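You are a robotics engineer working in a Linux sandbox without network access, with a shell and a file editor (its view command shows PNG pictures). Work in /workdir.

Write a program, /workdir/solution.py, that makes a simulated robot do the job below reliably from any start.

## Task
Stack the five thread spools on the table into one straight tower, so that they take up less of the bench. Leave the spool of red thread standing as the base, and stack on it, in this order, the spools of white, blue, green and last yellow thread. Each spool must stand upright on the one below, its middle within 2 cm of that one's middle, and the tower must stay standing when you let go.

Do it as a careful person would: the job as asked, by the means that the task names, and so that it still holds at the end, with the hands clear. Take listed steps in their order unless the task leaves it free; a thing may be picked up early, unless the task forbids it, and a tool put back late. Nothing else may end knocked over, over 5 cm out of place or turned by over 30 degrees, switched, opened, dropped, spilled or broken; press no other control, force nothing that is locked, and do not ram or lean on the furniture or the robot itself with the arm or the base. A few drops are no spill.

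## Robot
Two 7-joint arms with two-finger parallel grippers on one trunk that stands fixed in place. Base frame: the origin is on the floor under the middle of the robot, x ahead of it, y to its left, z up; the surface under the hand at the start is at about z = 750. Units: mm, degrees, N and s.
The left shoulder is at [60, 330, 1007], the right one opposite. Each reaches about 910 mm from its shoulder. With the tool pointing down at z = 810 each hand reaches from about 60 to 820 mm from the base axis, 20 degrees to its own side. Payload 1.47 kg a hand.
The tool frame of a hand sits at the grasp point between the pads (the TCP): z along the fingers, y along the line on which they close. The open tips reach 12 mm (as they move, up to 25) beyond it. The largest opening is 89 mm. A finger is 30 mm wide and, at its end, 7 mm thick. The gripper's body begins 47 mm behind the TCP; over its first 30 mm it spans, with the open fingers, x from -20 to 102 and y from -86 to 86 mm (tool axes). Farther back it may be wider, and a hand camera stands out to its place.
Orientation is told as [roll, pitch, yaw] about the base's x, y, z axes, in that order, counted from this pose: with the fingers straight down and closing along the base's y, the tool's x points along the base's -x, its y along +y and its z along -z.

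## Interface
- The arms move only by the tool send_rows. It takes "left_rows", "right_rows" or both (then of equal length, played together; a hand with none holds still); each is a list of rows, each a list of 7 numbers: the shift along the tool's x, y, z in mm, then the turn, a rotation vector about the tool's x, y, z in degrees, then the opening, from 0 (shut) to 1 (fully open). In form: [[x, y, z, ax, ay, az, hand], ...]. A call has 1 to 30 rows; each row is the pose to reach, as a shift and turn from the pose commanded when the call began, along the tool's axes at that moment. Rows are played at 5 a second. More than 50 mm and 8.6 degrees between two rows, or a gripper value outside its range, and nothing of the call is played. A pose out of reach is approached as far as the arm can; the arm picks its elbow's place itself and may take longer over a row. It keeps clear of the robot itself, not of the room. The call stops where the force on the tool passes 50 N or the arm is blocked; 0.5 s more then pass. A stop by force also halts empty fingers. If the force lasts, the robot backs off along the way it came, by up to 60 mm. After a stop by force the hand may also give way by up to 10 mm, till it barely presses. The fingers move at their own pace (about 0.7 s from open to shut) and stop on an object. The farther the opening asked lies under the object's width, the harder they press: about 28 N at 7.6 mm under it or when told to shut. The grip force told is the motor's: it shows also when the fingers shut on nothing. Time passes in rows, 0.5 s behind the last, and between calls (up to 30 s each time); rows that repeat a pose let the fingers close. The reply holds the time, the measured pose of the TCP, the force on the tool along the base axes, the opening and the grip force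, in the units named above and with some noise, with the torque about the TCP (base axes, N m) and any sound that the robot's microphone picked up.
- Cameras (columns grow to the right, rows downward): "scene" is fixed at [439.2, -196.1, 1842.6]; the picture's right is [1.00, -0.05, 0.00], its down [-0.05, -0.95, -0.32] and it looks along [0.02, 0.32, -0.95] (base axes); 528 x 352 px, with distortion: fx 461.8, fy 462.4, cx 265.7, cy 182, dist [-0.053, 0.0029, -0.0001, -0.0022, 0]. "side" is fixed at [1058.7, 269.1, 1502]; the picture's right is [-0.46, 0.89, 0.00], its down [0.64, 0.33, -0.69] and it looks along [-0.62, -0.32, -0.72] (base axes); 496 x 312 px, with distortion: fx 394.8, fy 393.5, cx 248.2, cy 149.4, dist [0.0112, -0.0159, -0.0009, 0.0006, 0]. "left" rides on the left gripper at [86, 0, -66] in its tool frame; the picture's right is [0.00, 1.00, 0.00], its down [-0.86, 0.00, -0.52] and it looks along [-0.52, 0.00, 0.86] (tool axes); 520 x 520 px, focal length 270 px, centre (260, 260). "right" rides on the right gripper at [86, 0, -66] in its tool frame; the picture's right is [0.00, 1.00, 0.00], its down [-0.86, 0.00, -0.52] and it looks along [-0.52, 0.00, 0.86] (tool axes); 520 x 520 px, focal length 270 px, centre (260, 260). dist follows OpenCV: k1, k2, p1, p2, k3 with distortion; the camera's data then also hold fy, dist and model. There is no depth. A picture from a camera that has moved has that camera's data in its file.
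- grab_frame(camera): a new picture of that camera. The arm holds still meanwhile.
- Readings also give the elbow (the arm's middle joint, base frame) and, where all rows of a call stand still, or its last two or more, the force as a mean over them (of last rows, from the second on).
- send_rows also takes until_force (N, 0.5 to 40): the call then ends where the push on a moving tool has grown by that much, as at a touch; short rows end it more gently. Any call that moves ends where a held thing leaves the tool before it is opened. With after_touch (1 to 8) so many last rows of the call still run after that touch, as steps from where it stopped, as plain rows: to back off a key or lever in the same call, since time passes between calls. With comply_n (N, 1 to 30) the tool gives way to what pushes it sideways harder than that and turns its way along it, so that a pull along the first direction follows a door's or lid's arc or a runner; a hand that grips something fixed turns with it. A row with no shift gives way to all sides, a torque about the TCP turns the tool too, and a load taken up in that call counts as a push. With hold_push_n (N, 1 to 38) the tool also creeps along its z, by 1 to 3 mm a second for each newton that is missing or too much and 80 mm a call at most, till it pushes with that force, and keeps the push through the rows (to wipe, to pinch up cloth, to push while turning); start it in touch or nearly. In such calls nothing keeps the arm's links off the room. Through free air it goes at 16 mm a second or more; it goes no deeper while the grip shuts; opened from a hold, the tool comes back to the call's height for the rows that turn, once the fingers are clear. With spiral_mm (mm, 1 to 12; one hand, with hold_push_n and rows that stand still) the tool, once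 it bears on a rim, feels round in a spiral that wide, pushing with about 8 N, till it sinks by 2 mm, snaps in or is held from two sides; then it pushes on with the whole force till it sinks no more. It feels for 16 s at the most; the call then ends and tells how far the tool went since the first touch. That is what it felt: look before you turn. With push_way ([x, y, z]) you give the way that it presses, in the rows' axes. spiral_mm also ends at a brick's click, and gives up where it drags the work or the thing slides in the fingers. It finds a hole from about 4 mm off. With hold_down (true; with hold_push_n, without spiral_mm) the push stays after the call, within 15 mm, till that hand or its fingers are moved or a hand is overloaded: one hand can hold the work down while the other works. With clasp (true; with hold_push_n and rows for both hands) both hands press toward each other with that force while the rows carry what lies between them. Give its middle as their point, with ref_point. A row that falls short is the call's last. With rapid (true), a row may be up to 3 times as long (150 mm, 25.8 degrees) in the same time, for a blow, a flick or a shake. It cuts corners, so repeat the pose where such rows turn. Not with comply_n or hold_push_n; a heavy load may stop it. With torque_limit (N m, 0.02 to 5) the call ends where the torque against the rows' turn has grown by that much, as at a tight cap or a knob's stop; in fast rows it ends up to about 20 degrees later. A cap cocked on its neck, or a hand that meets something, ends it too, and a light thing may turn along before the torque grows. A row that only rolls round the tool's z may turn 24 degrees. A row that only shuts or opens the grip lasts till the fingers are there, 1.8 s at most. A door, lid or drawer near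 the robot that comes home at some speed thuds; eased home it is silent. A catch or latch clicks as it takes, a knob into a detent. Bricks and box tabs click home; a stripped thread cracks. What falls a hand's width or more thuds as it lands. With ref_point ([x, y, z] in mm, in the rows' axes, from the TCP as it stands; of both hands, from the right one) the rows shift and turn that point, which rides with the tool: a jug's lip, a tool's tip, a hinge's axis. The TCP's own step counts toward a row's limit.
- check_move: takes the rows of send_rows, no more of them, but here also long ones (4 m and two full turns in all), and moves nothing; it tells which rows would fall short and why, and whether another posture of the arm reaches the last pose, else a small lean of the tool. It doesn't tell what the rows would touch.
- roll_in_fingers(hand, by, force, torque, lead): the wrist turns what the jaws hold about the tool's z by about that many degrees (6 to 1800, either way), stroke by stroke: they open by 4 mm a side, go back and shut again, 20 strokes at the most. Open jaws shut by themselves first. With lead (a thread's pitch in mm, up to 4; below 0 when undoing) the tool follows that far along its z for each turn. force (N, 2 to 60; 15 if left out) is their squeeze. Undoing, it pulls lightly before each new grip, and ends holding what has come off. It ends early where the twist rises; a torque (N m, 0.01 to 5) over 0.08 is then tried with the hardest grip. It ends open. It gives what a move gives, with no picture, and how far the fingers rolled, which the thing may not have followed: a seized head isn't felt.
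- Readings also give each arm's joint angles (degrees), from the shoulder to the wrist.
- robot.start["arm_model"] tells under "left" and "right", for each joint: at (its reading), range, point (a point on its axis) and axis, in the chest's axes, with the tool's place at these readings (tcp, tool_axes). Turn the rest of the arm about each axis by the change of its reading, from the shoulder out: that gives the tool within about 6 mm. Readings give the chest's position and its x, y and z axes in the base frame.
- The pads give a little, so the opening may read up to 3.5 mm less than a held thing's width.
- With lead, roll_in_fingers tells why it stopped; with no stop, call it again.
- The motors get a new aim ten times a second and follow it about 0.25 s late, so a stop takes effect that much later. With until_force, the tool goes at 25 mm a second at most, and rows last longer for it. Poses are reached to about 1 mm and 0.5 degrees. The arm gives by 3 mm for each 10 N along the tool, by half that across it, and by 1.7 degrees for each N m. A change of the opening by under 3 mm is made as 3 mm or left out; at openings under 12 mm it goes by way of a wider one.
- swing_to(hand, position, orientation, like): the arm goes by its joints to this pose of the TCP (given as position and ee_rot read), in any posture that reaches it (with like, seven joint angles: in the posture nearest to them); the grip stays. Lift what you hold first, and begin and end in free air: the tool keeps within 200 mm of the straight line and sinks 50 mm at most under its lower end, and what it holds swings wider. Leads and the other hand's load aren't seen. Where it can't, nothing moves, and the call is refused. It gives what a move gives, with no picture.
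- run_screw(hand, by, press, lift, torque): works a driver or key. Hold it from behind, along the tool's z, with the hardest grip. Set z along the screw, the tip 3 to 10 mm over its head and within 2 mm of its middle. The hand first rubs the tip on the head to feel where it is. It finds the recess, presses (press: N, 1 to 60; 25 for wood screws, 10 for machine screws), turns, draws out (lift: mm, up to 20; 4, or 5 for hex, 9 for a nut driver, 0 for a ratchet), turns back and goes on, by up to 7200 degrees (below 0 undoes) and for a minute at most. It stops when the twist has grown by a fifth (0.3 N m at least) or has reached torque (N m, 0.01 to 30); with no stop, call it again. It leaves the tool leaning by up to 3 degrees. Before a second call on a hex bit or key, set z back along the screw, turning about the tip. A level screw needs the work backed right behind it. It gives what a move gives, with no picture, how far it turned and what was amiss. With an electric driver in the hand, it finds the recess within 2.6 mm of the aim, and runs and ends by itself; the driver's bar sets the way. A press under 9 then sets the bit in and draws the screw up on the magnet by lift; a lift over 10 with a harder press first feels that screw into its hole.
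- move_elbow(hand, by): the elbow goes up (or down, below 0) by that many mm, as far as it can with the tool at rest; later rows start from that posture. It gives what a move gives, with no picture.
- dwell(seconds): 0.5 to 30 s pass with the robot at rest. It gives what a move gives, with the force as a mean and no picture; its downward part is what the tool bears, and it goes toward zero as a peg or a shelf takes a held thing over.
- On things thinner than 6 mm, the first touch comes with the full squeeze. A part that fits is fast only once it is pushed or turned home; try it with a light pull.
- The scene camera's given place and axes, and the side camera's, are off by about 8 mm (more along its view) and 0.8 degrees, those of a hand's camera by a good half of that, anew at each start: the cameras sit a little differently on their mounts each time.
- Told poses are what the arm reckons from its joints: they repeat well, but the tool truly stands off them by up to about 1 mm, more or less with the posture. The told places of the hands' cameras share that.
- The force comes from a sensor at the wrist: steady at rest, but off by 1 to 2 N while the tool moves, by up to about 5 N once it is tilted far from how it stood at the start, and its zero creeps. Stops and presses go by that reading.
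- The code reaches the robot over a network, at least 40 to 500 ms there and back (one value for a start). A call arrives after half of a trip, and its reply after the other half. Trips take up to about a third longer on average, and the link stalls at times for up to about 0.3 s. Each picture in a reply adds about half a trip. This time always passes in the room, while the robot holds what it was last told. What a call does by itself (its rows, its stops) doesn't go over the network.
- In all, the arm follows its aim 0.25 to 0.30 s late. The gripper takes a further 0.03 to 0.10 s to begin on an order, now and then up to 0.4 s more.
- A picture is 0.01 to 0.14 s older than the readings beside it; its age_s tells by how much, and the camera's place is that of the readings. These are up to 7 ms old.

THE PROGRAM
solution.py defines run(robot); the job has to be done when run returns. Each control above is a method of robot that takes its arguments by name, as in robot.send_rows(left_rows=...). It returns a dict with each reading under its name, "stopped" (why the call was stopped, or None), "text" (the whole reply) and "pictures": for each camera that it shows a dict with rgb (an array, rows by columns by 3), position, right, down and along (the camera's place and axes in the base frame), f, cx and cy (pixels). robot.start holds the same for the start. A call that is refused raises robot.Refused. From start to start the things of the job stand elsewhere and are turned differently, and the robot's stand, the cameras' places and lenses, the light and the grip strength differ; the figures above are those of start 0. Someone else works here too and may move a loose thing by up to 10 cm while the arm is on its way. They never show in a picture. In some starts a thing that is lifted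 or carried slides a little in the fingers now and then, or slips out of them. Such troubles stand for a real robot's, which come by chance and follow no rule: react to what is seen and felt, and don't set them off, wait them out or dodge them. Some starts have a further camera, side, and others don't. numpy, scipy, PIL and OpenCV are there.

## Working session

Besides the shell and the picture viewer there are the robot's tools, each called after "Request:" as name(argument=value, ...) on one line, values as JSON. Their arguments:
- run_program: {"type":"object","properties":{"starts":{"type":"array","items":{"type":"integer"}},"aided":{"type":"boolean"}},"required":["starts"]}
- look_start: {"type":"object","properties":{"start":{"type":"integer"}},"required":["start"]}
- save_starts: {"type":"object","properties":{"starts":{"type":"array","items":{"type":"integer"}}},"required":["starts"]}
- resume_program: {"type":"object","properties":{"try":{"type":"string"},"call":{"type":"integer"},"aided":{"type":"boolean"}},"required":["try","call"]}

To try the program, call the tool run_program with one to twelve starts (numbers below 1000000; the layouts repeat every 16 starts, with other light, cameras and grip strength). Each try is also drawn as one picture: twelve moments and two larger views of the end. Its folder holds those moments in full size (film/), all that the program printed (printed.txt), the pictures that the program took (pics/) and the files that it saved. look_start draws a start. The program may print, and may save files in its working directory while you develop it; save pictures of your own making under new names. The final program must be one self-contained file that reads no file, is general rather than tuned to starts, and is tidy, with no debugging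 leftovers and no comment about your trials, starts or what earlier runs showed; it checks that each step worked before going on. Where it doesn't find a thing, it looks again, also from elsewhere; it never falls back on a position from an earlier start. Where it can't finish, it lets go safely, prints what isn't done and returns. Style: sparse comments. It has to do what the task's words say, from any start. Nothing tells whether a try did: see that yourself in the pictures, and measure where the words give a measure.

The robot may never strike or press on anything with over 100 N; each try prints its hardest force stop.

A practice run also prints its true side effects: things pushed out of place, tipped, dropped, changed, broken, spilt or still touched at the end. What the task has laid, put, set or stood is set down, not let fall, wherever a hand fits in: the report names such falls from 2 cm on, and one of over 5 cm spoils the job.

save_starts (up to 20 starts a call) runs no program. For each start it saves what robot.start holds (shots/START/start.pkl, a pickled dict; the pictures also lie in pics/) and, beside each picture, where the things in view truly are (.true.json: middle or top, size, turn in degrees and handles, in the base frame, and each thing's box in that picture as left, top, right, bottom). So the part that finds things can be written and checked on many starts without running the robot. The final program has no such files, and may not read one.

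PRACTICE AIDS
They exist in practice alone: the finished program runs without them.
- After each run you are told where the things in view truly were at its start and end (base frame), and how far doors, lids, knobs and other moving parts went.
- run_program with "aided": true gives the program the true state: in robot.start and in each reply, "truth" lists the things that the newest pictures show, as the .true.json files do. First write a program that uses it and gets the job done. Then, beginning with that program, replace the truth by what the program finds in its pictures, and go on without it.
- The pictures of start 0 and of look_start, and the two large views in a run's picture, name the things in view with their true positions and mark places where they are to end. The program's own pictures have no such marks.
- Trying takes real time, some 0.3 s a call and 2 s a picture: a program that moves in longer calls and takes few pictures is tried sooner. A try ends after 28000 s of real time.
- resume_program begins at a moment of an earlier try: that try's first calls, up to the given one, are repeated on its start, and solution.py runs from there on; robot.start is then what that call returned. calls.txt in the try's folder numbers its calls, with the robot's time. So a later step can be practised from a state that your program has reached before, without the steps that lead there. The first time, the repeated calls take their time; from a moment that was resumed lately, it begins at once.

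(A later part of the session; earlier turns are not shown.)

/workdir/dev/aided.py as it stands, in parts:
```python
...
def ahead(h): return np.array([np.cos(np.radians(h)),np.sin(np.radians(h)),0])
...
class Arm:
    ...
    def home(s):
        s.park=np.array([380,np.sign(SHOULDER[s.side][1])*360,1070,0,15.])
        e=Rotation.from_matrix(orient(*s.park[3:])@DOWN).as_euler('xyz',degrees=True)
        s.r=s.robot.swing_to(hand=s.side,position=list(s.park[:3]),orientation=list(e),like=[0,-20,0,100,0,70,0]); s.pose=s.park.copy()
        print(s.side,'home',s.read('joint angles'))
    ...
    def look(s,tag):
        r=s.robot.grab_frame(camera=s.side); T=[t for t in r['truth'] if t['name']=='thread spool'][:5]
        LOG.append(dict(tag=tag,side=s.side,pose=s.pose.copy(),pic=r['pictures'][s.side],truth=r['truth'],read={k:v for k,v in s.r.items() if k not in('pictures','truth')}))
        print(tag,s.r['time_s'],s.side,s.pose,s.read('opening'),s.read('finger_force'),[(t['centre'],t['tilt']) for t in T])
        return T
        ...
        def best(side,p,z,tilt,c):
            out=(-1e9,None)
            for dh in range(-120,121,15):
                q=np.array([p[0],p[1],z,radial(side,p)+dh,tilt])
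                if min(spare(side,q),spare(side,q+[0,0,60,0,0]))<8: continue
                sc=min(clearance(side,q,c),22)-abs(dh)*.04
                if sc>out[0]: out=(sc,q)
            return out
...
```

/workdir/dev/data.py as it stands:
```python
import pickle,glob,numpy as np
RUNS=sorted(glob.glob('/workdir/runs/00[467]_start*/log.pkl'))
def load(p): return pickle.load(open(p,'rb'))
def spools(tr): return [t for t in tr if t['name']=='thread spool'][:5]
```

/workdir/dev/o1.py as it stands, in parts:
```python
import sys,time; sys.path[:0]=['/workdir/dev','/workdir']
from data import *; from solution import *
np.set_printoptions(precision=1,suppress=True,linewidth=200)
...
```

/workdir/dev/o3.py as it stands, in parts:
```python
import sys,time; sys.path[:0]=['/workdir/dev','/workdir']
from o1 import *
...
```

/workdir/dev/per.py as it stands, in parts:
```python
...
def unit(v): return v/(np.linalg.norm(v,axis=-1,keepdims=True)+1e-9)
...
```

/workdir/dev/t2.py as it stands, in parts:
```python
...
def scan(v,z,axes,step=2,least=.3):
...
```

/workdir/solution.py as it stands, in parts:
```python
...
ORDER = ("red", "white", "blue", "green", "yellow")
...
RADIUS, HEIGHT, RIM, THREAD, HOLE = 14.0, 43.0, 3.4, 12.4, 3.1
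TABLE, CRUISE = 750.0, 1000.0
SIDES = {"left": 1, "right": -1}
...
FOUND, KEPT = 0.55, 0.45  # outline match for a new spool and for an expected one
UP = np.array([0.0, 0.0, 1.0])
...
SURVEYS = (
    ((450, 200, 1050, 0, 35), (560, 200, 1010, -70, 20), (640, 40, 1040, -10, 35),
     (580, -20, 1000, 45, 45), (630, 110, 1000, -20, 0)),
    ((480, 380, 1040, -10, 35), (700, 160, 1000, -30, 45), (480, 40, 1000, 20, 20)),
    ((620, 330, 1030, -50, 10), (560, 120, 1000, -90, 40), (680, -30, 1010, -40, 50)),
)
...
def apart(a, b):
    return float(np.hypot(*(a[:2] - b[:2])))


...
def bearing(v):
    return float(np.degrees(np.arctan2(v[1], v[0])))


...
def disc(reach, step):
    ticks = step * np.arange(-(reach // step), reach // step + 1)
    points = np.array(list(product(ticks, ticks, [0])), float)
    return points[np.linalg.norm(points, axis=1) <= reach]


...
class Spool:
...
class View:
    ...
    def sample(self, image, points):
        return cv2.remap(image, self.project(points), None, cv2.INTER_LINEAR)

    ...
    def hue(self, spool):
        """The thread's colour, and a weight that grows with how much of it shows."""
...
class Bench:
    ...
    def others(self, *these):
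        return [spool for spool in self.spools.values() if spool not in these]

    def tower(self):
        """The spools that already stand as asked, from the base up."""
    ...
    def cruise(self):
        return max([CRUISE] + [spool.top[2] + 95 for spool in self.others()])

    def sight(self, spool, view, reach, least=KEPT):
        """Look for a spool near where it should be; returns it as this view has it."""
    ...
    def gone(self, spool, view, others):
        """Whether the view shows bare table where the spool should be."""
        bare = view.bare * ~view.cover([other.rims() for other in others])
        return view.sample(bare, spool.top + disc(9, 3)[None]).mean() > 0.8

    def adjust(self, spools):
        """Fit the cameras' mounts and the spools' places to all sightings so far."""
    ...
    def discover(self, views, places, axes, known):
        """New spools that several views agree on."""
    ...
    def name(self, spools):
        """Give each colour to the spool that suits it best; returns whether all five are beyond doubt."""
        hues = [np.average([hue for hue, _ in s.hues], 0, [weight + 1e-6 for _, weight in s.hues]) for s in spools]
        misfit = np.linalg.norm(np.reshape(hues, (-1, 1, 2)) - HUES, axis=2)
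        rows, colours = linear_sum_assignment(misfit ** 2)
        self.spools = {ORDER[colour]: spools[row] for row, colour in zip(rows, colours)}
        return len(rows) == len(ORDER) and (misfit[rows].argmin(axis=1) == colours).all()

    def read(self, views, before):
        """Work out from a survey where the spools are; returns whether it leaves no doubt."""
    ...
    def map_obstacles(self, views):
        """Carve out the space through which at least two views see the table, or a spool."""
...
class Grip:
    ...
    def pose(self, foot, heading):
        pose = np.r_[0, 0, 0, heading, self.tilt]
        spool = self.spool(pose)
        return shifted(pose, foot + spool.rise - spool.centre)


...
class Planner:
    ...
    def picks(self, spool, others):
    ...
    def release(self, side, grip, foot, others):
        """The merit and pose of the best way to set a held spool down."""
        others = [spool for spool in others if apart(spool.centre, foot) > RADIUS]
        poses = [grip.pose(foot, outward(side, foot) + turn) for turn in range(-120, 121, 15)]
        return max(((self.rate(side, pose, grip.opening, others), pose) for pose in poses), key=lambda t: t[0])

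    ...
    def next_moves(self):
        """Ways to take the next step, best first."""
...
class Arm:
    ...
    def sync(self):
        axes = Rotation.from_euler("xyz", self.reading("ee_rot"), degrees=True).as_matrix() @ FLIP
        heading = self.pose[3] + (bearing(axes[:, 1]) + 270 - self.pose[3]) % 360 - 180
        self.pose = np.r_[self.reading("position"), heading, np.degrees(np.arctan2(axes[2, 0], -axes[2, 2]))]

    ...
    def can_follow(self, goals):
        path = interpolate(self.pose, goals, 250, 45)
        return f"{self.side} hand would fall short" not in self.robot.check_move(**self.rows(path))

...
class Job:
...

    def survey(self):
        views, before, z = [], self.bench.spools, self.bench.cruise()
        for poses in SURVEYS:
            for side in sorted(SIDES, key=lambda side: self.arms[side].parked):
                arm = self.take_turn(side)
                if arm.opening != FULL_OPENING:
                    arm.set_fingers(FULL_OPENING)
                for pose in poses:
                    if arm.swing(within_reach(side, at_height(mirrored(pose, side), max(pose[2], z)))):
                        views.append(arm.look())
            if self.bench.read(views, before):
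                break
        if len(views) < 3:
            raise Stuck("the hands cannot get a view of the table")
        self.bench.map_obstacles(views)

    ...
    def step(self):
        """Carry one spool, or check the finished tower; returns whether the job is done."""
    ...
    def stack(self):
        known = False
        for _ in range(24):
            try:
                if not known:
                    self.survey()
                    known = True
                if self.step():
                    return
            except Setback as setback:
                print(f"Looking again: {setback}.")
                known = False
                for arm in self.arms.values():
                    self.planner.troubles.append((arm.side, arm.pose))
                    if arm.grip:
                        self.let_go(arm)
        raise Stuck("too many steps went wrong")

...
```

```bash
cd /workdir; python - <<'E'
s=open('solution.py').read()
def rep(a,b):
    global s
    assert s.count(a)==1,(a,s.count(a))
    s=s.replace(a,b)
rep('''    def survey(self):
        views, before, z = [], self.bench.spools, self.bench.cruise()
        for poses in SURVEYS:
''','''    def survey(self, thorough):
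        views, before, z = [], self.bench.spools, self.bench.cruise()
        for poses in SURVEYS:
''')
rep('''            if self.bench.read(views, before):
                break
''','''            if (poses is SURVEYS[-1] or not thorough) and self.bench.read(views, before):
                break
''')
rep('''        known = False
        for _ in range(24):
            try:
                if not known:
                    self.survey()
                    known = True
                if self.step():
                    return
            except Setback as setback:
''','''        known = thorough = False
        for _ in range(24):
            try:
                if not known:
                    self.survey(thorough)
                    known = True
                if self.step():
                    return
                thorough = False
            except Stuck as doubt:
                if thorough:
                    raise
                print(f"Looking more closely: {doubt}.")
                known, thorough = False, True
            except Setback as setback:
''')
open('dev/src.py','w').write(s)
E
sed -i 's/from solution import \*/from src import */' dev/o1.py
cat > dev/trailer.py <<'E'


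import pickle as _pickle, time as _time
_run = run


class _Tap:
    def __init__(self, robot):
        self._r, self.start, self.Refused, self.log = robot, robot.start, robot.Refused, []

    def __getattr__(self, name):
        def call(**kw):
            try:
                out = getattr(self._r, name)(**kw)
            except self.Refused as e:
                self.log.append((name, kw, str(e), True)); print("   refused", name, e)
                raise
            self.log.append((name, kw, out, False))
            if isinstance(out, dict) and out.get("stopped"):
                print("   stop", len(self.log), str(out["stopped"])[:90])
            return out
        return call


def _trace(cls, name, show):
    f = getattr(cls, name)
    def g(self, *a, **k):
        out = f(self, *a, **k)
        print(show(self, out, *a, **k))
        return out
    setattr(cls, name, g)


def _nm(b, s):
    return [n for n, x in b.spools.items() if x is s]


def _debug():
    np.set_printoptions(precision=1, suppress=True, linewidth=200)
    _trace(Bench, "read", lambda b, o, v, _: f"read {len(v)} {o} " + " ".join(f"{n}{s.centre}{'' if s.standing else 'LY%d' % bearing(s.axis)}x{len(s.sightings)}" for n, s in b.spools.items()))
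    _trace(Job, "approach", lambda j, m, ms: f"{_nm(j.bench, m.spool)} {m.side} #{[x is m for x in ms].index(True)} m{m.merit:.0f} {m.grasp} t{m.grip.tilt} -> {m.foot} {'' if m.support else 'ASIDE'}")
    _trace(Job, "lower", lambda j, o, arm, foot, *a: f"   down {arm.pose} grip {arm.grip.centre} foot {foot}")


def run(robot):
    _debug()
    tap = _Tap(robot)
    try:
        _run(tap)
    finally:
        _pickle.dump({"start": robot.start, "log": tap.log}, open("tap.pkl", "wb"))
E
cat > build.sh <<'E'
#!/bin/bash
cd /workdir
if [ "$1" = clean ]; then cp dev/src.py solution.py; else cat dev/src.py dev/trailer.py $2 > solution.py; fi
python -c "import ast;ast.parse(open('solution.py').read())"
E
chmod +x build.sh; ./build.sh debug; python dev/o1.py 7 8 11
```

```text
7 True 7.3 0.8 [('yellow', 8, 0.8), ('green', 5, 1.2), ('blue', 4, 1.0), ('red', 5, 1.1), ('white', 5, 0.7)]
   NO MOVES
8 True 7.8 0.8 [('green', 7, 0.4), ('yellow', 8, 0.8), ('red', 6, 1.0), ('white', 6, 0.6), ('blue', 7, 1.2)]
   white  left  #0 merit 25 [ 539.4 -155.5  784.   -45.4   20. ] -> [ 635.1 -175.   827.   -41.3   20. ] carry 824  0.4s
   blue   left  #0 merit 8 [801.2 -78.1 784.  -58.8  48. ] -> [ 635.1 -175.   870.   -41.3   48. ] carry 904  0.7s
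   green  left  #0 merit 23 [616.2  21.4 784.   31.   20. ] -> [ 635.1 -175.   913.   -41.3   20. ] carry 824  0.4s
   yellow left  #0 merit 22 [585.4 -35.3 784.  -34.8  30. ] -> [ 635.1 -175.   956.   -41.3   30. ] carry 824  0.2s
11 True 7.6 0.7 [('green', 7, 1.0), ('red', 6, 1.1), ('blue', 7, 1.0), ('white', 7, 1.0), ('yellow', 7, 1.1)]
   white  left  #0 merit 28 [ 616.4 -126.9  784.   -39.4   10. ] -> [690.2 102.3 827.  -19.9  10. ] carry 824  0.4s
   blue   left  #0 merit 15 [764.1 -39.6 784.  -27.7  20. ] -> [690.2 102.3 870.  -19.9  20. ] carry 904  0.9s
   green  left  #0 merit 29 [586.5 169.1 784.   -2.    0. ] -> [690.2 102.3 913.  -19.9   0. ] carry 824  0.3s
   yellow right #0 merit 21 [728.1  22.5 784.   42.8  30. ] -> [690.2 102.3 956.   34.4  30. ] carry 824  0.1s
```

Request:
run_program(starts=[0,7,8,11])

```text
start 0: the program ran to its end; ended at 224 s after 132 calls; force stops 0; side effects: none; picture: runs/008_start0/film.png
truly, at the start (base frame, mm): thread spool middle [639.0, -46.0, 771.0], turned -36.0 degrees; thread spool middle [609.0, 79.0, 771.0], turned 7.0 degrees; thread spool middle [476.0, 263.0, 771.0], turned 77.0 degrees; thread spool middle [638.0, 246.0, 771.0], turned -2.0 degrees; thread spool middle [679.0, 89.0, 771.0], turned -174.0 degrees; old coin cell middle [714.0, -578.0, 753.0], turned 110.0 degrees; read button middle [759.0, -538.0, 774.0], slid to -0.0 (shut 0.0, open 2.0); new coin cell middle [711.0, -452.0, 753.0], turned -50.0 degrees; reader switch middle [759.0, -480.0, 777.0], slid to 0.0 (shut 0.0, open 12.0); brass wool tin middle [765.0, -735.0, 765.0], turned -90.0 degrees; tester button middle [750.0, -393.0, 774.0], slid to -0.0 (shut 0.0, open 2.0); tip thermometer middle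 [820.0, -635.0, 762.0], turned -90.0 degrees; sensor reader middle [825.0, -510.0, 762.0], turned -90.0 degrees; bare sensor board middle [722.0, -347.0, 753.0], turned -95.0 degrees; cell tester middle [800.0, -385.0, 764.0], turned -90.0 degrees; spares box lid middle [820.0, 376.0, 898.0], turned to -0.0 degrees (shut 0.0, open 150.0)
truly, at the end (base frame, mm): thread spool middle [609.0, 78.0, 814.0], turned -28.0 degrees; thread spool middle [609.0, 79.0, 771.0], turned 7.0 degrees; thread spool middle [609.0, 77.0, 857.0], turned 61.0 degrees; thread spool middle [608.0, 78.0, 900.0], turned 31.0 degrees; thread spool middle [608.0, 79.0, 943.0], turned -72.0 degrees
truly, parts that move: read button slides from 0 (shut) to 2 (open) mm: -0 at the start, -0 to -0 on the way, -0 at the end; reader switch slides from 0 (shut) to 12 (open) mm: 0 at the start, 0 to 0 on the way, 0 at the end; tester button slides from 0 (shut) to 2 (open) mm: -0 at the start, -0 to -0 on the way, -0 at the end; spares box lid turns from 0 (shut) to 150 (open) degrees: -0 at the start, -0 to -0 on the way, -0 at the end; zip bag flap turns from 0 (shut) to 120 (open) degrees: -0 at the start, -0 to -0 on the way, -0 at the end; valve nut turns from 0 (shut) to 720 (open) degrees: 0 at the start, 0 to 0 on the way, 0 at the end; zip bag flap turns from 0 (shut) to 120 (open) degrees: -0 at the start, -0 to -0 on the way, -0 at the end; zip bag flap turns from 0 (shut) to 120 (open) degrees: -0 at the start, -0 to -0 on the way, -0 at the end
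read 10 True green[636.6 245.7 771.5]x6 blue[474.4 262.7 771.5]x4 red[607.5  78.9 771.5]x9 yellow[677.2  88.9 771.5]x9 white[637.5 -45.9 771.5]x8
['white'] left #0 m30 [637.5 -45.9 784.  -33.1   0. ] t0 -> [607.5  78.9 793. ] 
   stop 38 stopped in row 27 (left hand): the force on the tool changed by as much as was asked; the 
   down [608.2  78.9 827.4 -24.8  -0.1] grip [-0.1  0.  12.5] foot [607.5  78.9 793. ]
['blue'] left #0 m30 [474.7 262.8 784.   -9.2   0. ] t0 -> [607.5  78.2 836. ] 
   stop 57 stopped in row 28 (left hand): the force on the tool changed by as much as was asked; the 
   down [608.6  78.  870.  -24.9  -0.1] grip [-0.6  0.  12.5] foot [607.7  78.6 836. ]
['green'] left #0 m30 [636.4 245.7 784.   -8.3   0. ] t0 -> [607.2  77.3 879. ] 
Looking again: the spool is not the one expected under the hand.
read 10 True red[607.6  79.  771.5]x0 white[607.9  78.1 814.5]x0 blue[607.3  77.3 857.5]x6 green[664.9 160.5 771.5]x6 yellow[677.3  88.7 771.5]x9
['green'] left #0 m28 [664.9 160.5 784.  -60.7   0. ] t0 -> [607.3  77.3 879. ] 
   stop 106 stopped in row 27 (left hand): the force on the tool changed by as much as was asked; the 
   down [607.6  77.4 912.7 -24.6  -0.2] grip [-0.1  0.  12.5] foot [607.6  77.8 879. ]
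['yellow'] left #0 m20 [ 677.5   88.6  784.  -126.4   20. ] t20 -> [606.8  77.1 922. ] 
   stop 125 stopped in row 28 (left hand): the force on the tool changed by as much as was asked; the 
   down [607.7  78.4 955.1 -24.7  20. ] grip [-4.4 -0.  11.7] foot [607.5  78.2 922. ]
The tower stands: red, white, blue, green, yellow.

start 7: the program ran to its end; ended at 152 s after 70 calls; force stops 0; side effects: none; picture: runs/008_start7/film.png
truly, at the start (base frame, mm): thread spool middle [727.0, -264.0, 771.0], turned 33.0 degrees; thread spool middle [460.0, -158.0, 771.0], turned -100.0 degrees; thread spool middle [654.0, 219.0, 771.0], turned -145.0 degrees; thread spool middle [486.0, -110.0, 771.0], turned -137.0 degrees; thread spool middle [573.0, -22.0, 771.0], turned -106.0 degrees
truly, at the end (base frame, mm): thread spool middle [727.0, -264.0, 771.0], turned 33.0 degrees; thread spool middle [460.0, -158.0, 771.0], turned -100.0 degrees; thread spool middle [654.0, 219.0, 771.0], turned -145.0 degrees; thread spool middle [486.0, -110.0, 771.0], turned -137.0 degrees; thread spool middle [573.0, -22.0, 771.0], turned -106.0 degrees
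truly, parts that move: spares box lid turns from 0 (shut) to 150 (open) degrees: -0 at the start, -0 to -0 on the way, -0 at the end; zip bag flap turns from 0 (shut) to 120 (open) degrees: -0 at the start, -0 to -0 on the way, -0 at the end; valve nut turns from 0 (shut) to 720 (open) degrees: 0 at the start, 0 to 0 on the way, 0 at the end; zip bag flap turns from 0 (shut) to 120 (open) degrees: -0 at the start, -0 to -0 on the way, -0 at the end; zip bag flap turns from 0 (shut) to 120 (open) degrees: -0 at the start, -0 to -0 on the way, -0 at the end; tester button slides from 0 (shut) to 2 (open) mm: -0 at the start, -0 to -0 on the way, -0 at the end; zip bag flap turns from 0 (shut) to 120 (open) degrees: -0 at the start, -0 to -0 on the way, -0 at the end; reader switch slides from 0 (shut) to 12 (open) mm: 0 at the start, 0 to 0 on the way, 0 at the end
read 10 True blue[654.8 219.  771.5]x5 green[ 486.7 -109.6  771.5]x7 yellow[573.4 -21.8 771.5]x10 white[ 726.8 -263.3  771.5]x6 red[ 460.6 -157.3  771.5]x5
Looking more closely: the next spool cannot be reached without risk.
read 22 True green[ 496.8 -118.4  814.5]x4 red[ 460.5 -157.5  771.5]x10 yellow[573.4 -21.7 771.5]x19 white[ 727.  -263.5  771.5]x11 blue[654.5 219.1 771.5]x12
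Not done, because the next spool cannot be reached without risk. Not stacked: white, blue, green, yellow.

start 8: the program ran to its end; ended at 1053 s after 587 calls; force stops 0; side effects: none; picture: runs/008_start8/film.png
truly, at the start (base frame, mm): thread spool middle [539.0, -156.0, 771.0], turned 115.0 degrees; thread spool middle [635.0, -176.0, 771.0], turned -79.0 degrees; thread spool middle [802.0, -79.0, 771.0], turned 71.0 degrees; thread spool middle [616.0, 21.0, 771.0], turned -105.0 degrees; thread spool middle [585.0, -36.0, 771.0], turned -114.0 degrees; spares box lid middle [820.0, 326.0, 898.0], turned to -0.0 degrees (shut 0.0, open 150.0)
truly, at the end (base frame, mm): thread spool middle [636.0, -176.0, 814.0], turned 55.0 degrees; thread spool middle [635.0, -176.0, 771.0], turned -79.0 degrees; thread spool middle [637.0, -174.0, 857.0], turned 6.0 degrees; thread spool middle [636.0, -174.0, 900.0], turned -63.0 degrees; thread spool middle [635.0, -174.0, 943.0], turned -68.0 degrees
truly, parts that move: spares box lid turns from 0 (shut) to 150 (open) degrees: -0 at the start, -0 to -0 on the way, -0 at the end; zip bag flap turns from 0 (shut) to 120 (open) degrees: -0 at the start, -0 to -0 on the way, -0 at the end; valve nut turns from 0 (shut) to 720 (open) degrees: 0 at the start, 0 to 0 on the way, 0 at the end; zip bag flap turns from 0 (shut) to 120 (open) degrees: -0 at the start, -0 to -0 on the way, -0 at the end; zip bag flap turns from 0 (shut) to 120 (open) degrees: -0 at the start, -0 to -0 on the way, -0 at the end; tester button slides from 0 (shut) to 2 (open) mm: -0 at the start, -0 to -0 on the way, -0 at the end; reader switch slides from 0 (shut) to 12 (open) mm: 0 at the start, 0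 to 0 on the way, 0 at the end; zip bag flap turns from 0 (shut) to 120 (open) degrees: -0 at the start, -0 to -0 on the way, -0 at the end
green[615.2  23.8 814.5]x5 blue[801.5 -78.2 771.5]x7 yellow[716.   60.7 771.5]x9 white[ 597.3 -167.8  771.5]x7
['green'] right #0 m19 [615.2  23.8 827.  107.5   0. ] t0 -> [700. -85. 750.] ASIDE
Looking again: the spool is not the one expected under the hand.
read 10 True red[610.6  13.1 771.5]x0 green[610.6  13.1 814.5]x4 white[ 597.5 -167.6  771.5]x7 yellow[716.1  60.6 771.5]x9 blue[802.  -78.3 771.5]x7
['green'] right #0 m22 [610.6  13.1 827.    1.9   0. ] t0 -> [ 705. -105.  750.] ASIDE
Looking again: the spool is not the one expected under the hand.
read 10 True red[610.6  13.1 771.5]x0 green[610.6  13.7 814.5]x4 white[ 597.4 -167.7  771.5]x7 yellow[716.1  60.4 771.5]x9 blue[801.9 -78.1 771.5]x7
['green'] left #0 m20 [610.6  13.7 827.  -89.9   0. ] t0 -> [660. 155. 750.] ASIDE
Looking again: the spool is not the one expected under the hand.
read 10 True red[610.6  13.1 771.5]x0 green[615.4  23.7 814.5]x5 blue[801.9 -78.3 771.5]x7 yellow[716.2  60.6 771.5]x9 white[ 597.4 -167.8  771.5]x7
['green'] left #0 m19 [615.4  23.7 827.   61.1   0. ] t0 -> [660. 155. 750.] ASIDE
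Looking again: the spool is not the one expected under the hand.
read 10 True green[616.7  21.6 771.5]x9 blue[801.9 -78.3 771.5]x7 yellow[716.1  60.5 771.5]x9 red[ 635.4 -175.2  771.5]x6 white[ 597.3 -167.7  771.5]x7
['white'] left #0 m16 [ 597.3 -167.7  784.   -12.8   20. ] t20 -> [ 635.4 -175.2  793. ] 
   stop 522 stopped in row 28 (left hand): the force on the tool changed by as much as was asked; the 
   down [ 635.7 -176.   826.8  -41.4   20. ] grip [-4.4 -0.  11.7] foot [ 635.3 -175.6  793. ]
['blue'] right #0 m11 [801.9 -78.3 784.   78.7  48. ] t48 -> [ 636.3 -175.8  836. ] 
   stop 542 stopped in row 28 (right hand): the force on the tool changed by as much as was asked; the
   down [ 635.9 -174.7  874.4   14.8   49.1] grip [-13.2  -0.   11. ] foot [ 635.5 -175.2  836. ]
['green'] right #0 m28 [616.6  21.7 784.  -27.7   0. ] t0 -> [ 636.7 -173.5  879. ] 
   stop 561 stopped in row 28 (right hand): the force on the tool changed by as much as was asked; the
   down [ 636.4 -174.1  913.1   15.     0.1] grip [ 0.  -0.  12.5] foot [ 636.3 -174.5  879. ]
['yellow'] right #0 m25 [716.   60.7 784.   30.8  20. ] t20 -> [ 636.8 -173.5  922. ] 
   stop 580 stopped in row 27 (right hand): the force on the tool changed by as much as was asked; the
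   down [ 635.4 -174.7  956.2   14.9   20.2] grip [-3.8  0.  11.9] foot [ 635.9 -174.6  922. ]
The tower stands: red, white, blue, green, yellow.

start 11: the program ran to its end; ended at 204 s after 105 calls; force stops 0; side effects: none; picture: runs/008_start11/film.png
truly, at the start (base frame, mm): thread spool middle [617.0, -126.0, 771.0], turned 143.0 degrees; thread spool middle [691.0, 103.0, 771.0], turned -8.0 degrees; thread spool middle [765.0, -39.0, 771.0], turned 95.0 degrees; thread spool middle [587.0, 170.0, 771.0], turned -120.0 degrees; thread spool middle [729.0, 23.0, 771.0], turned 51.0 degrees; spares box lid middle [820.0, 326.0, 898.0], turned to -0.0 degrees (shut 0.0, open 150.0); spares box middle [822.0, 334.0, 825.0], turned -21.0 degrees; empty sensor housing middle [840.0, 137.0, 763.0], turned -55.0 degrees; valve nut middle [852.0, 141.0, 764.0], turned to 0.0 degrees (shut 0.0, open 720.0); zip bag flap middle [826.0, 94.0, 752.0], turned to -0.0 degrees (shut 0.0, open 120.0); zip bag middle [837.0, 80.0, 753.0], turned -90.0 degrees; new coin cell middle [849.0, 65.0, 753.0], turned 28.0 degrees; old coin cell middle [800.0, -6.0, 753.0], turned -77.0 degrees; old coin cell middle [896.0, 137.0, 755.0], turned -83.0 degrees; sensor board middle [806.0, -31.0, 753.0], turned -77.0 degrees; sensor board middle [899.0, 112.0, 755.0], turned -83.0 degrees
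truly, at the end (base frame, mm): thread spool middle [691.0, 103.0, 814.0], turned 165.0 degrees; thread spool middle [691.0, 103.0, 771.0], turned -8.0 degrees; thread spool middle [691.0, 103.0, 857.0], turned 62.0 degrees; thread spool middle [691.0, 102.0, 900.0], turned -137.0 degrees; thread spool middle [692.0, 103.0, 943.0], turned 28.0 degrees
truly, parts that move: spares box lid turns from 0 (shut) to 150 (open) degrees: -0 at the start, -0 to -0 on the way, -0 at the end; valve nut turns from 0 (shut) to 720 (open) degrees: 0 at the start, 0 to 0 on the way, 0 at the end; zip bag flap turns from 0 (shut) to 120 (open) degrees: -0 at the start, -0 to -0 on the way, -0 at the end; zip bag flap turns from 0 (shut) to 120 (open) degrees: -0 at the start, -0 to -0 on the way, -0 at the end; zip bag flap turns from 0 (shut) to 120 (open) degrees: -0 at the start, -0 to -0 on the way, -0 at the end; tester button slides from 0 (shut) to 2 (open) mm: -0 at the start, -0 to -0 on the way, -0 at the end; zip bag flap turns from 0 (shut) to 120 (open) degrees: -0 at the start, -0 to -0 on the way, -0 at the end
read 10 True green[586.8 169.4 771.5]x7 red[690.3 102.5 771.5]x8 white[ 616.6 -126.6  771.5]x9 blue[764.1 -39.1 771.5]x7 yellow[728.3  22.7 771.5]x9
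['white'] left #0 m28 [ 616.6 -126.6  784.   -39.4   10. ] t10 -> [690.3 102.5 793. ] 
   stop 38 stopped in row 26 (left hand): the force on the tool changed by as much as was asked; the 
   down [689.8 102.6 827.1 -19.9  10. ] grip [-1.9  0.  12.4] foot [690.4 102.5 793. ]
['blue'] right #0 m21 [764.  -39.2 784.   67.4  20. ] t20 -> [689.6 102.8 836. ] 
   stop 58 stopped in row 22 (right hand): the force on the tool changed by as much as was asked; the
   down [690.1 102.6 877.9  34.6  20.2] grip [-8.4 -0.  20.5] foot [690.4 102.7 836. ]
['green'] left #0 m29 [586.9 169.7 784.   -1.9   0. ] t0 -> [690.6 103.4 879. ] 
   stop 78 stopped in row 26 (left hand): the force on the tool changed by as much as was asked; the 
   down [690.8 102.8 913.1 -19.7  -0.2] grip [-0.2  0.  12.5] foot [690.9 102.6 879. ]
['yellow'] right #0 m21 [728.5  22.5 784.   57.8  30. ] t30 -> [690.1 102.1 922. ] 
   stop 98 stopped in row 28 (right hand): the force on the tool changed by as much as was asked; the
   down [691.  102.4 955.3  34.6  30.1] grip [-6.5 -0.  10.7] foot [690.4 102.3 922. ]
The tower stands: red, white, blue, green, yellow.
```

```bash
cd /workdir; cat > dev/rp.py <<'E'
import sys,time,pickle; sys.path[:0]=['/workdir/dev','/workdir']
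import src; from src import *
np.set_printoptions(precision=1,suppress=True,linewidth=200)
class End(BaseException): pass
class Replay:
    class Refused(Exception): pass
    def __init__(s,run,stop=10**9):
        d=pickle.load(open(f'/workdir/runs/{run}/tap.pkl','rb')); s.start,s.log,s.i,s.stop=d['start'],d['log'],0,stop
    def __getattr__(s,name):
        def call(**kw):
            if s.i>=min(len(s.log),s.stop) or s.log[s.i][0]!=name: raise End
            n,k,out,ref=s.log[s.i]; s.i+=1
            if ref: raise s.Refused(out)
            return out
        return call
def replay(run,stop=10**9):
    r=Replay(run,stop); j=Job(r)
    try: j.stack()
    except End: print('end at',r.i)
    except Stuck as e: print('stuck',e)
    return j,r
def views(run,bench):
    """all pictures of a run as (call index, side, pose, opening, View), with swing flag"""
    r=Replay(run); arms={s:Arm(r,s,bench.mounts[s]) for s in SIDES}; out=[]; last=None
    for i,(n,k,o,ref) in enumerate(r.log):
        if ref or n=='check_move': continue
        if n=='grab_frame':
            a=arms[k['camera']]; r.i=i; v=a.look(); v.i,v.side,v.pose,v.last=i,a.side,a.pose.copy(),last; out.append(v)
        else:
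            for a in arms.values(): a.reply=o; a.sync()
        last=n
    return out
def surveys(V):
    S=[];cur=[]
    for v in V:
        if v.last=='swing_to': cur.append(v)
        elif cur: S.append(cur); cur=[]
    if cur: S.append(cur)
    return S
def heightmap(b,sc=4):
    h=((b.space<0).sum(2)*5).astype(float); im=cv2.applyColorMap(np.clip(h*255/220,0,255).astype(np.uint8),cv2.COLORMAP_TURBO); im[h==0]=255
    im=cv2.resize(im,None,fx=sc,fy=sc,interpolation=cv2.INTER_NEAREST)
    for n,s in b.spools.items():
        c=((s.centre-b.CORNER)/5+.5)*sc; cv2.circle(im,(int(c[1]),int(c[0])),int(2.8*sc),(0,0,0),2); cv2.putText(im,n[0],(int(c[1])-4,int(c[0])+4),0,.5,(0,0,0),1)
    for x in range(200,1150,100): cv2.putText(im,str(x),(0,int((x-200)/5*sc)),0,.4,(0,0,0),1)
    for y in range(-600,600,100): cv2.putText(im,str(y),(int((y+600)/5*sc),12),0,.4,(0,0,0),1)
    return im
def montage(ims,n,sc=1):
    ims=[cv2.resize(i,None,fx=sc,fy=sc,interpolation=cv2.INTER_AREA) for i in ims]
    while len(ims)%n: ims.append(ims[0]*0)
    return np.vstack([np.hstack(ims[k:k+n]) for k in range(0,len(ims),n)])
E
cat > /tmp/a.py <<'E'
import sys; sys.path[:0]=['/workdir/dev']
from rp import *
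b=Bench(); V=views('008_start7',b); S=surveys(V); print([len(s) for s in S])
V=V[:10]; b.read(V,{}); b.map_obstacles(V)
ims=[]
for v in V:
    im=v.rgb[:,:,::-1].copy(); m=v.bare>0; im[m]=im[m]*.6+np.array([0,90,0]); ims.append(im)
a=montage(ims,5,.7); h=heightmap(b,3); h=np.pad(h,((0,0),(0,a.shape[1]-h.shape[1]),(0,0)))
cv2.imwrite('/workdir/pics/a.png',np.vstack([a,h]))
P=Planner(b); w=b.spools['white']; print(best(P.picks(w,b.others(w))), best(P.next_moves()))
for side in SIDES:
  for m in P.picks(w,b.others(w))[:1]:
    print(P.release(side,m.grip,b.spools['red'].top,b.others(w)))
E
python /tmp/a.py; grep -c . runs/008_start7/calls.txt; sed -n 18,30p runs/008_start7/calls.txt | cut -c1-200
```

```text
[32]
-inf -inf
70
18 34.9 s grab_frame
19 37.4 s swing_to
20 37.8 s grab_frame
21 40.9 s swing_to
22 41.3 s grab_frame
23 52.6 s swing_to
24 53.0 s grab_frame
25 56.4 s swing_to
26 56.7 s grab_frame
27 60.0 s swing_to
28 60.3 s grab_frame
29 62.9 s swing_to
30 63.3 s grab_frame
```

View /workdir/pics/a.png

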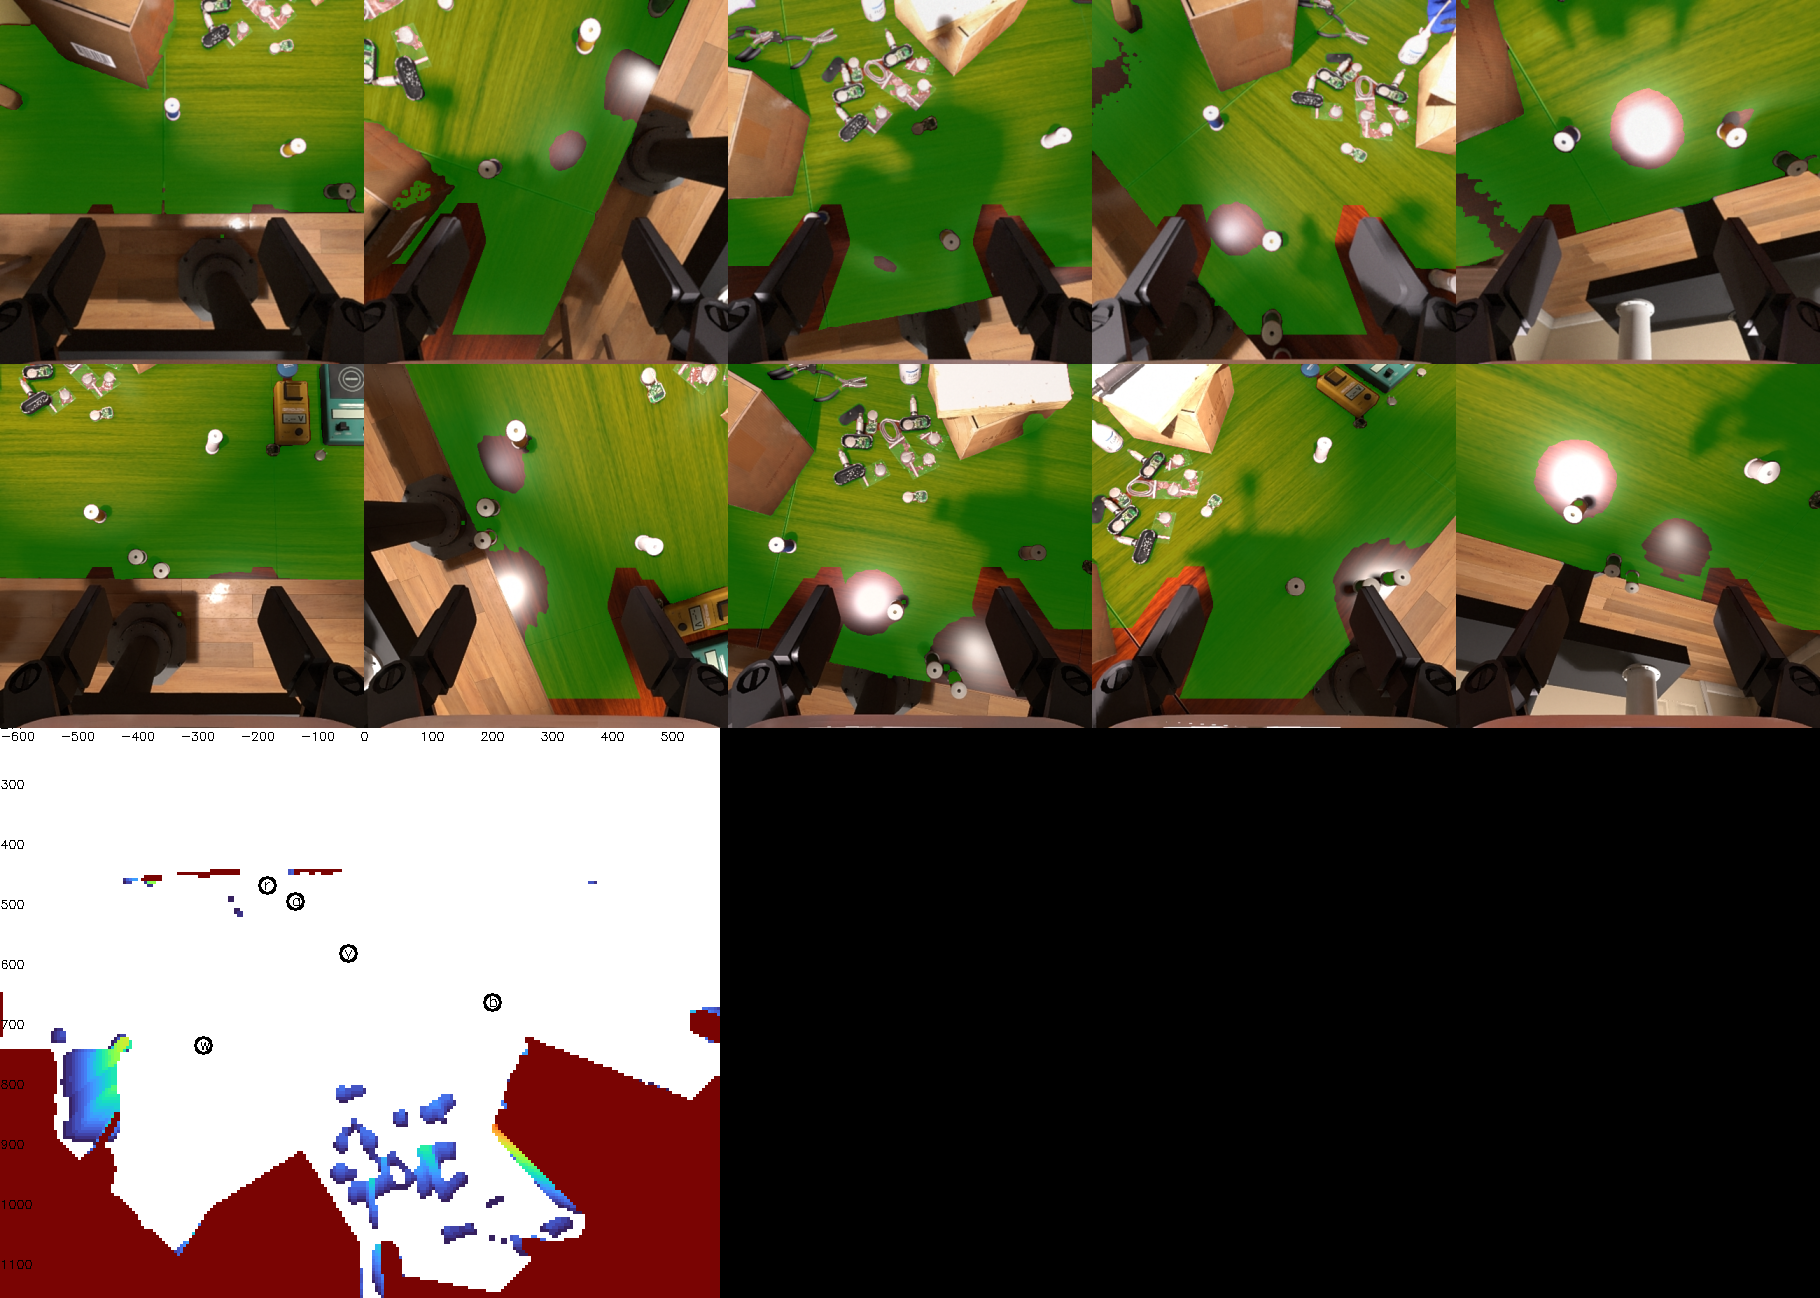

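```bash
cd /workdir; cat > dev/ed.py <<'E'
class Ed:
    def __enter__(s): s.s=open('/workdir/dev/src.py').read(); return s
    def __exit__(s,t,*a):
        if t is None: open('/workdir/dev/src.py','w').write(s.s)
    def rep(s,a,b):
        assert s.s.count(a)==1,(a,s.s.count(a)); s.s=s.s.replace(a,b)
    def between(s,a,b,new):
        i=s.s.index(a); j=s.s.index(b,i); s.s=s.s[:i]+new+s.s[j:]
E
python - <<'E'
import sys; sys.path.insert(0,'dev')
from ed import Ed
with Ed() as e:
    e.rep("    sightings: list = field(default_factory=list)\n","    sightings: list = field(default_factory=list)\n    evidence: float = 0.0\n")
    e.rep("        spool.hues.append(view.hue(seen))\n","        spool.hues.append(view.hue(seen))\n        spool.evidence += score - KEPT\n")
    e.rep('''    def cover(self, bodies):''','''    def in_line(self, a, b):
        return np.linalg.norm(np.cross(unit(a.centre - self.eye), b.centre - self.eye)) < RADIUS

    def cover(self, bodies):''')
    e.between("    def discover(self","    def name(self",'''    def propose(self, views, places, axes, reach=5):
        """Possible spools around these places, each matched in at least three views."""
        found = []
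        for view in views:
            for spool in view.scan(places, axes):
                if all(apart(spool.centre, other.centre) > reach or abs(spool.axis @ other.axis) < 0.95 for other in found):
                    seen = [self.sight(spool, other, reach, FOUND) for other in views]
                    if len(spool.sightings) >= 3:
                        spool.centre = np.median([s.centre for s in seen if s], axis=0)
                        found.append(spool)
        return found

    def sift(self, found, views, pile):
        """The spools that explain the views best. One that stands high is the top of the former pile."""
        spools = []
        for spool in sorted(found, key=lambda spool: -spool.evidence):
            own = [view for view, _ in spool.sightings if not any(view.in_line(spool, other) for other in spools)]
            if len(own) < 3 or any(apart(spool.centre, other.centre) < 22 for other in spools):
                continue
            rest = [other for other in found if apart(spool.centre, other.centre) > 22]
            if any(self.gone(spool, view, rest) for view in views[views.index(own[-1]) + 1:]):
                continue
            if spool.level:
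                if any(other.level for other in spools):
                    continue
                move = (spool.centre - pile[:spool.level + 1][-1].centre) * [1, 1, 0]
                move *= np.linalg.norm(move) > RADIUS
                spools += [Spool(below.centre + move, hues=below.hues) for below in pile[:spool.level]]
            spools.append(spool)
        return spools

''')
    e.between("    def read(self","    def map_obstacles",'''    def read(self, views, pile):
        """Work out from a survey where the spools are; returns whether it leaves no doubt."""
        table = np.array(list(product(range(400, 1001, 40), range(-480, 481, 40), [TABLE])))
        if not self.landmarks:
            self.adjust(self.sift(self.propose(views, table + HEIGHT / 2 * UP, [UP], 18), views, []))
        found = self.propose(views, table + HEIGHT / 2 * UP, [UP])
        for below in pile[:len(ORDER) - 1]:
            found += self.propose(views, below.centre + HEIGHT * UP + disc(120, 40), [UP])
        spools = self.sift(found, views, pile)
        if len(spools) < len(ORDER):
            found += self.propose(views, table + RADIUS * UP, [ahead(angle) for angle in range(0, 180, 15)])
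            spools = self.sift(found, views, pile)
        self.adjust(spools)
        return self.name(spools)

''')
    e.rep("views, before, z = [], self.bench.spools, self.bench.cruise()","views, pile, z = [], self.bench.tower(), self.bench.cruise()")
    e.rep("self.bench.read(views, before)","self.bench.read(views, pile)")
    e.rep("patches, _ = ndimage.label(ndimage.binary_opening(height == 0, iterations=2))","wood = sum(view.sample(view.bare, self.CELLS) for view in views) >= 2\n        patches, _ = ndimage.label(ndimage.binary_opening(wood, iterations=2))")
E
cat > /tmp/a.py <<'E'
import sys; sys.path[:0]=['/workdir/dev']
from rp import *
def show(b): return " ".join(f"{n}{s.centre}{'' if s.standing else 'LY%d' % bearing(s.axis)}x{len(s.sightings)}e{s.evidence:.1f}" for n, s in b.spools.items())
for run in ('008_start7','008_start8','008_start0'):
    b=Bench(); V=views(run,b); S=surveys(V); print([len(s) for s in S])
    for V in S[:4]:
        if len(V)<10: continue
        t=time.time(); ok=b.read(V[:10],b.tower()); print(ok,round(time.time()-t),show(b))
        b.map_obstacles(V[:10]); print('  ',best(Planner(b).next_moves()))
        if run=='008_start0':
            for k,n in enumerate(ORDER[1:3]): b.spools[n]=Spool(b.spools['red'].centre+43*(k+1)*UP,hues=b.spools[n].hues)
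E
python /tmp/a.py
```

```text
[32]
True 11 yellow[573.4 -21.8 771.5]x10e4.1 green[ 486.7 -109.7  771.5]x7e3.0 blue[654.7 219.  771.5]x5e2.2 red[ 460.5 -157.4  771.5]x5e1.9 white[ 726.9 -263.5  771.5]x6e1.7
   29.4
[10, 10, 10, 10, 10, 10, 10, 10, 10, 10, 10, 10, 10, 10, 10, 10]
True 13 yellow[585.5 -35.1 771.5]x10e4.1 green[616.5  21.9 771.5]x9e3.7 red[ 635.2 -174.9  771.5]x6e2.7 blue[801.3 -78.  771.5]x7e2.6 white[ 539.4 -155.1  771.5]x7e2.5
   30.0
True 7 yellow[585.4 -35.  771.5]x10e4.0 green[616.4  21.9 771.5]x9e3.7 blue[801.4 -78.1 771.5]x7e2.6 red[ 635.3 -174.7  771.5]x6e2.6 white[ 597.4 -183.   771.5]x6e2.2
   27.077771285837013
True 7 yellow[585.5 -35.3 771.5]x10e4.1 green[616.5  21.6 771.5]x9e3.7 red[ 635.3 -174.9  771.5]x6e2.7 blue[801.3 -78.2 771.5]x7e2.6 white[699.2 -34.6 771.5]x9e2.5
   30.0
True 7 yellow[585.4 -35.1 771.5]x10e4.1 green[616.3  21.6 771.5]x9e3.7 white[ 597.4 -167.4  771.5]x7e2.8 blue[801.1 -78.  771.5]x7e2.6 red[ 635.2 -175.   771.5]x6e2.6
   26.21925513371906
[10, 10]
True 12 red[607.6  78.8 771.5]x9e3.4 yellow[677.3  88.9 771.5]x9e3.3 white[637.6 -45.9 771.5]x8e2.9 green[636.5 245.8 771.5]x6e2.5 blue[474.4 262.5 771.5]x5e1.9
   30.0
True 8 yellow[677.3  88.7 771.5]x9e3.3 green[664.8 160.5 771.5]x6e2.5 red[607.6  78.8 771.5]x0e0.0 white[607.6  78.8 814.5]x0e0.0 blue[607.4  77.1 857.5]x6e2.0
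   27.627425630392846
```

```bash
cd /workdir; head -24 runs/008_start8/printed.txt | cut -c1-220
```

```text
read 10 True yellow[585.4 -35.1 771.5]x10 green[616.5  21.8 771.5]x9 blue[801.1 -77.8 771.5]x7 white[ 539.5 -155.2  771.5]x7 red[ 635.1 -175.   771.5]x6
['white'] right #0 m30 [ 539.5 -155.2  784.    20.     0. ] t0 -> [ 635.1 -175.   793. ] 
   stop 33 stopped in row 8 (right hand): the held thing left the tool; the commanded pose is now the
Looking again: the spool slipped out of the fingers.
read 10 True red[ 617.8 -167.6  771.5]x0 yellow[585.5 -34.9 771.5]x10 white[ 597.5 -183.1  771.5]x6 green[616.5  22.  771.5]x9 blue[801.6 -78.  771.5]x7
['white'] right #0 m12 [ 597.5 -183.1  784.    45.3    0. ] t0 -> [ 617.8 -167.6  793. ] 
Looking again: the top of the tower is not where it was.
   stop 73 stopped in row 27 (right hand): the force on the tool changed by as much as was asked; the
   down [700.4 -34.9 784.2  24.5  -0.1] grip [-0.   0.  12.5] foot [700. -35. 750.]
read 10 True red[ 632.9 -157.8  771.5]x0 yellow[585.6 -35.3 771.5]x10 green[616.5  21.6 771.5]x9 blue[801.6 -78.1 771.5]x7 white[699.3 -34.5 771.5]x9
['white'] right #0 m30 [699.3 -34.5 784.   24.8   0. ] t0 -> [ 632.9 -157.8  793. ] 
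Looking again: the top of the tower is not where it was.
   stop 114 stopped in row 27 (right hand): the force on the tool changed by as much as was asked; the
read 10 True red[ 600.6 -151.3  771.5]x0 white[ 600.6 -151.2  814.5]x5 yellow[585.5 -35.2 771.5]x10 green[616.5  21.8 771.5]x9 blue[801.7 -77.9 771.5]x7
['blue'] left #0 m11 [801.7 -77.9 784.  -58.8  48. ] t48 -> [ 600.6 -151.2  836. ] 
Looking again: a spool is no longer where it was.
read 10 True red[583.1 -12.6 771.5]x0 yellow[585.4 -35.3 771.5]x10 green[616.4  21.7 771.5]x9 blue[801.5 -78.  771.5]x7 white[ 597.3 -167.6  771.5]x7
['yellow'] left #0 m14 [585.4 -35.3 784.  -79.8   0. ] t0 -> [715.  60. 750.] ASIDE
   stop 179 stopped in row 27 (left hand): the force on the tool changed by as much as was asked; the 
   down [714.6  60.1 784.3 -22.3   0. ] grip [ 0.4 -0.  12.5] foot [715.  60. 750.]
['white'] right #0 m28 [ 597.5 -167.7  784.   -43.2    0. ] t0 -> [583.1 -12.6 793. ] 
Looking again: a spool is no longer where it was.
read 10 True red[610.5  13.3 771.5]x0 green[610.5  13.3 814.5]x4 white[ 597.4 -167.8  771.5]x7 yellow[715.8  60.6 771.5]x9 blue[801.8 -78.3 771.5]x7
['green'] right #0 m23 [610.5  13.3 827.   31.9   0. ] t0 -> [ 705. -105.  750.] ASIDE
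```

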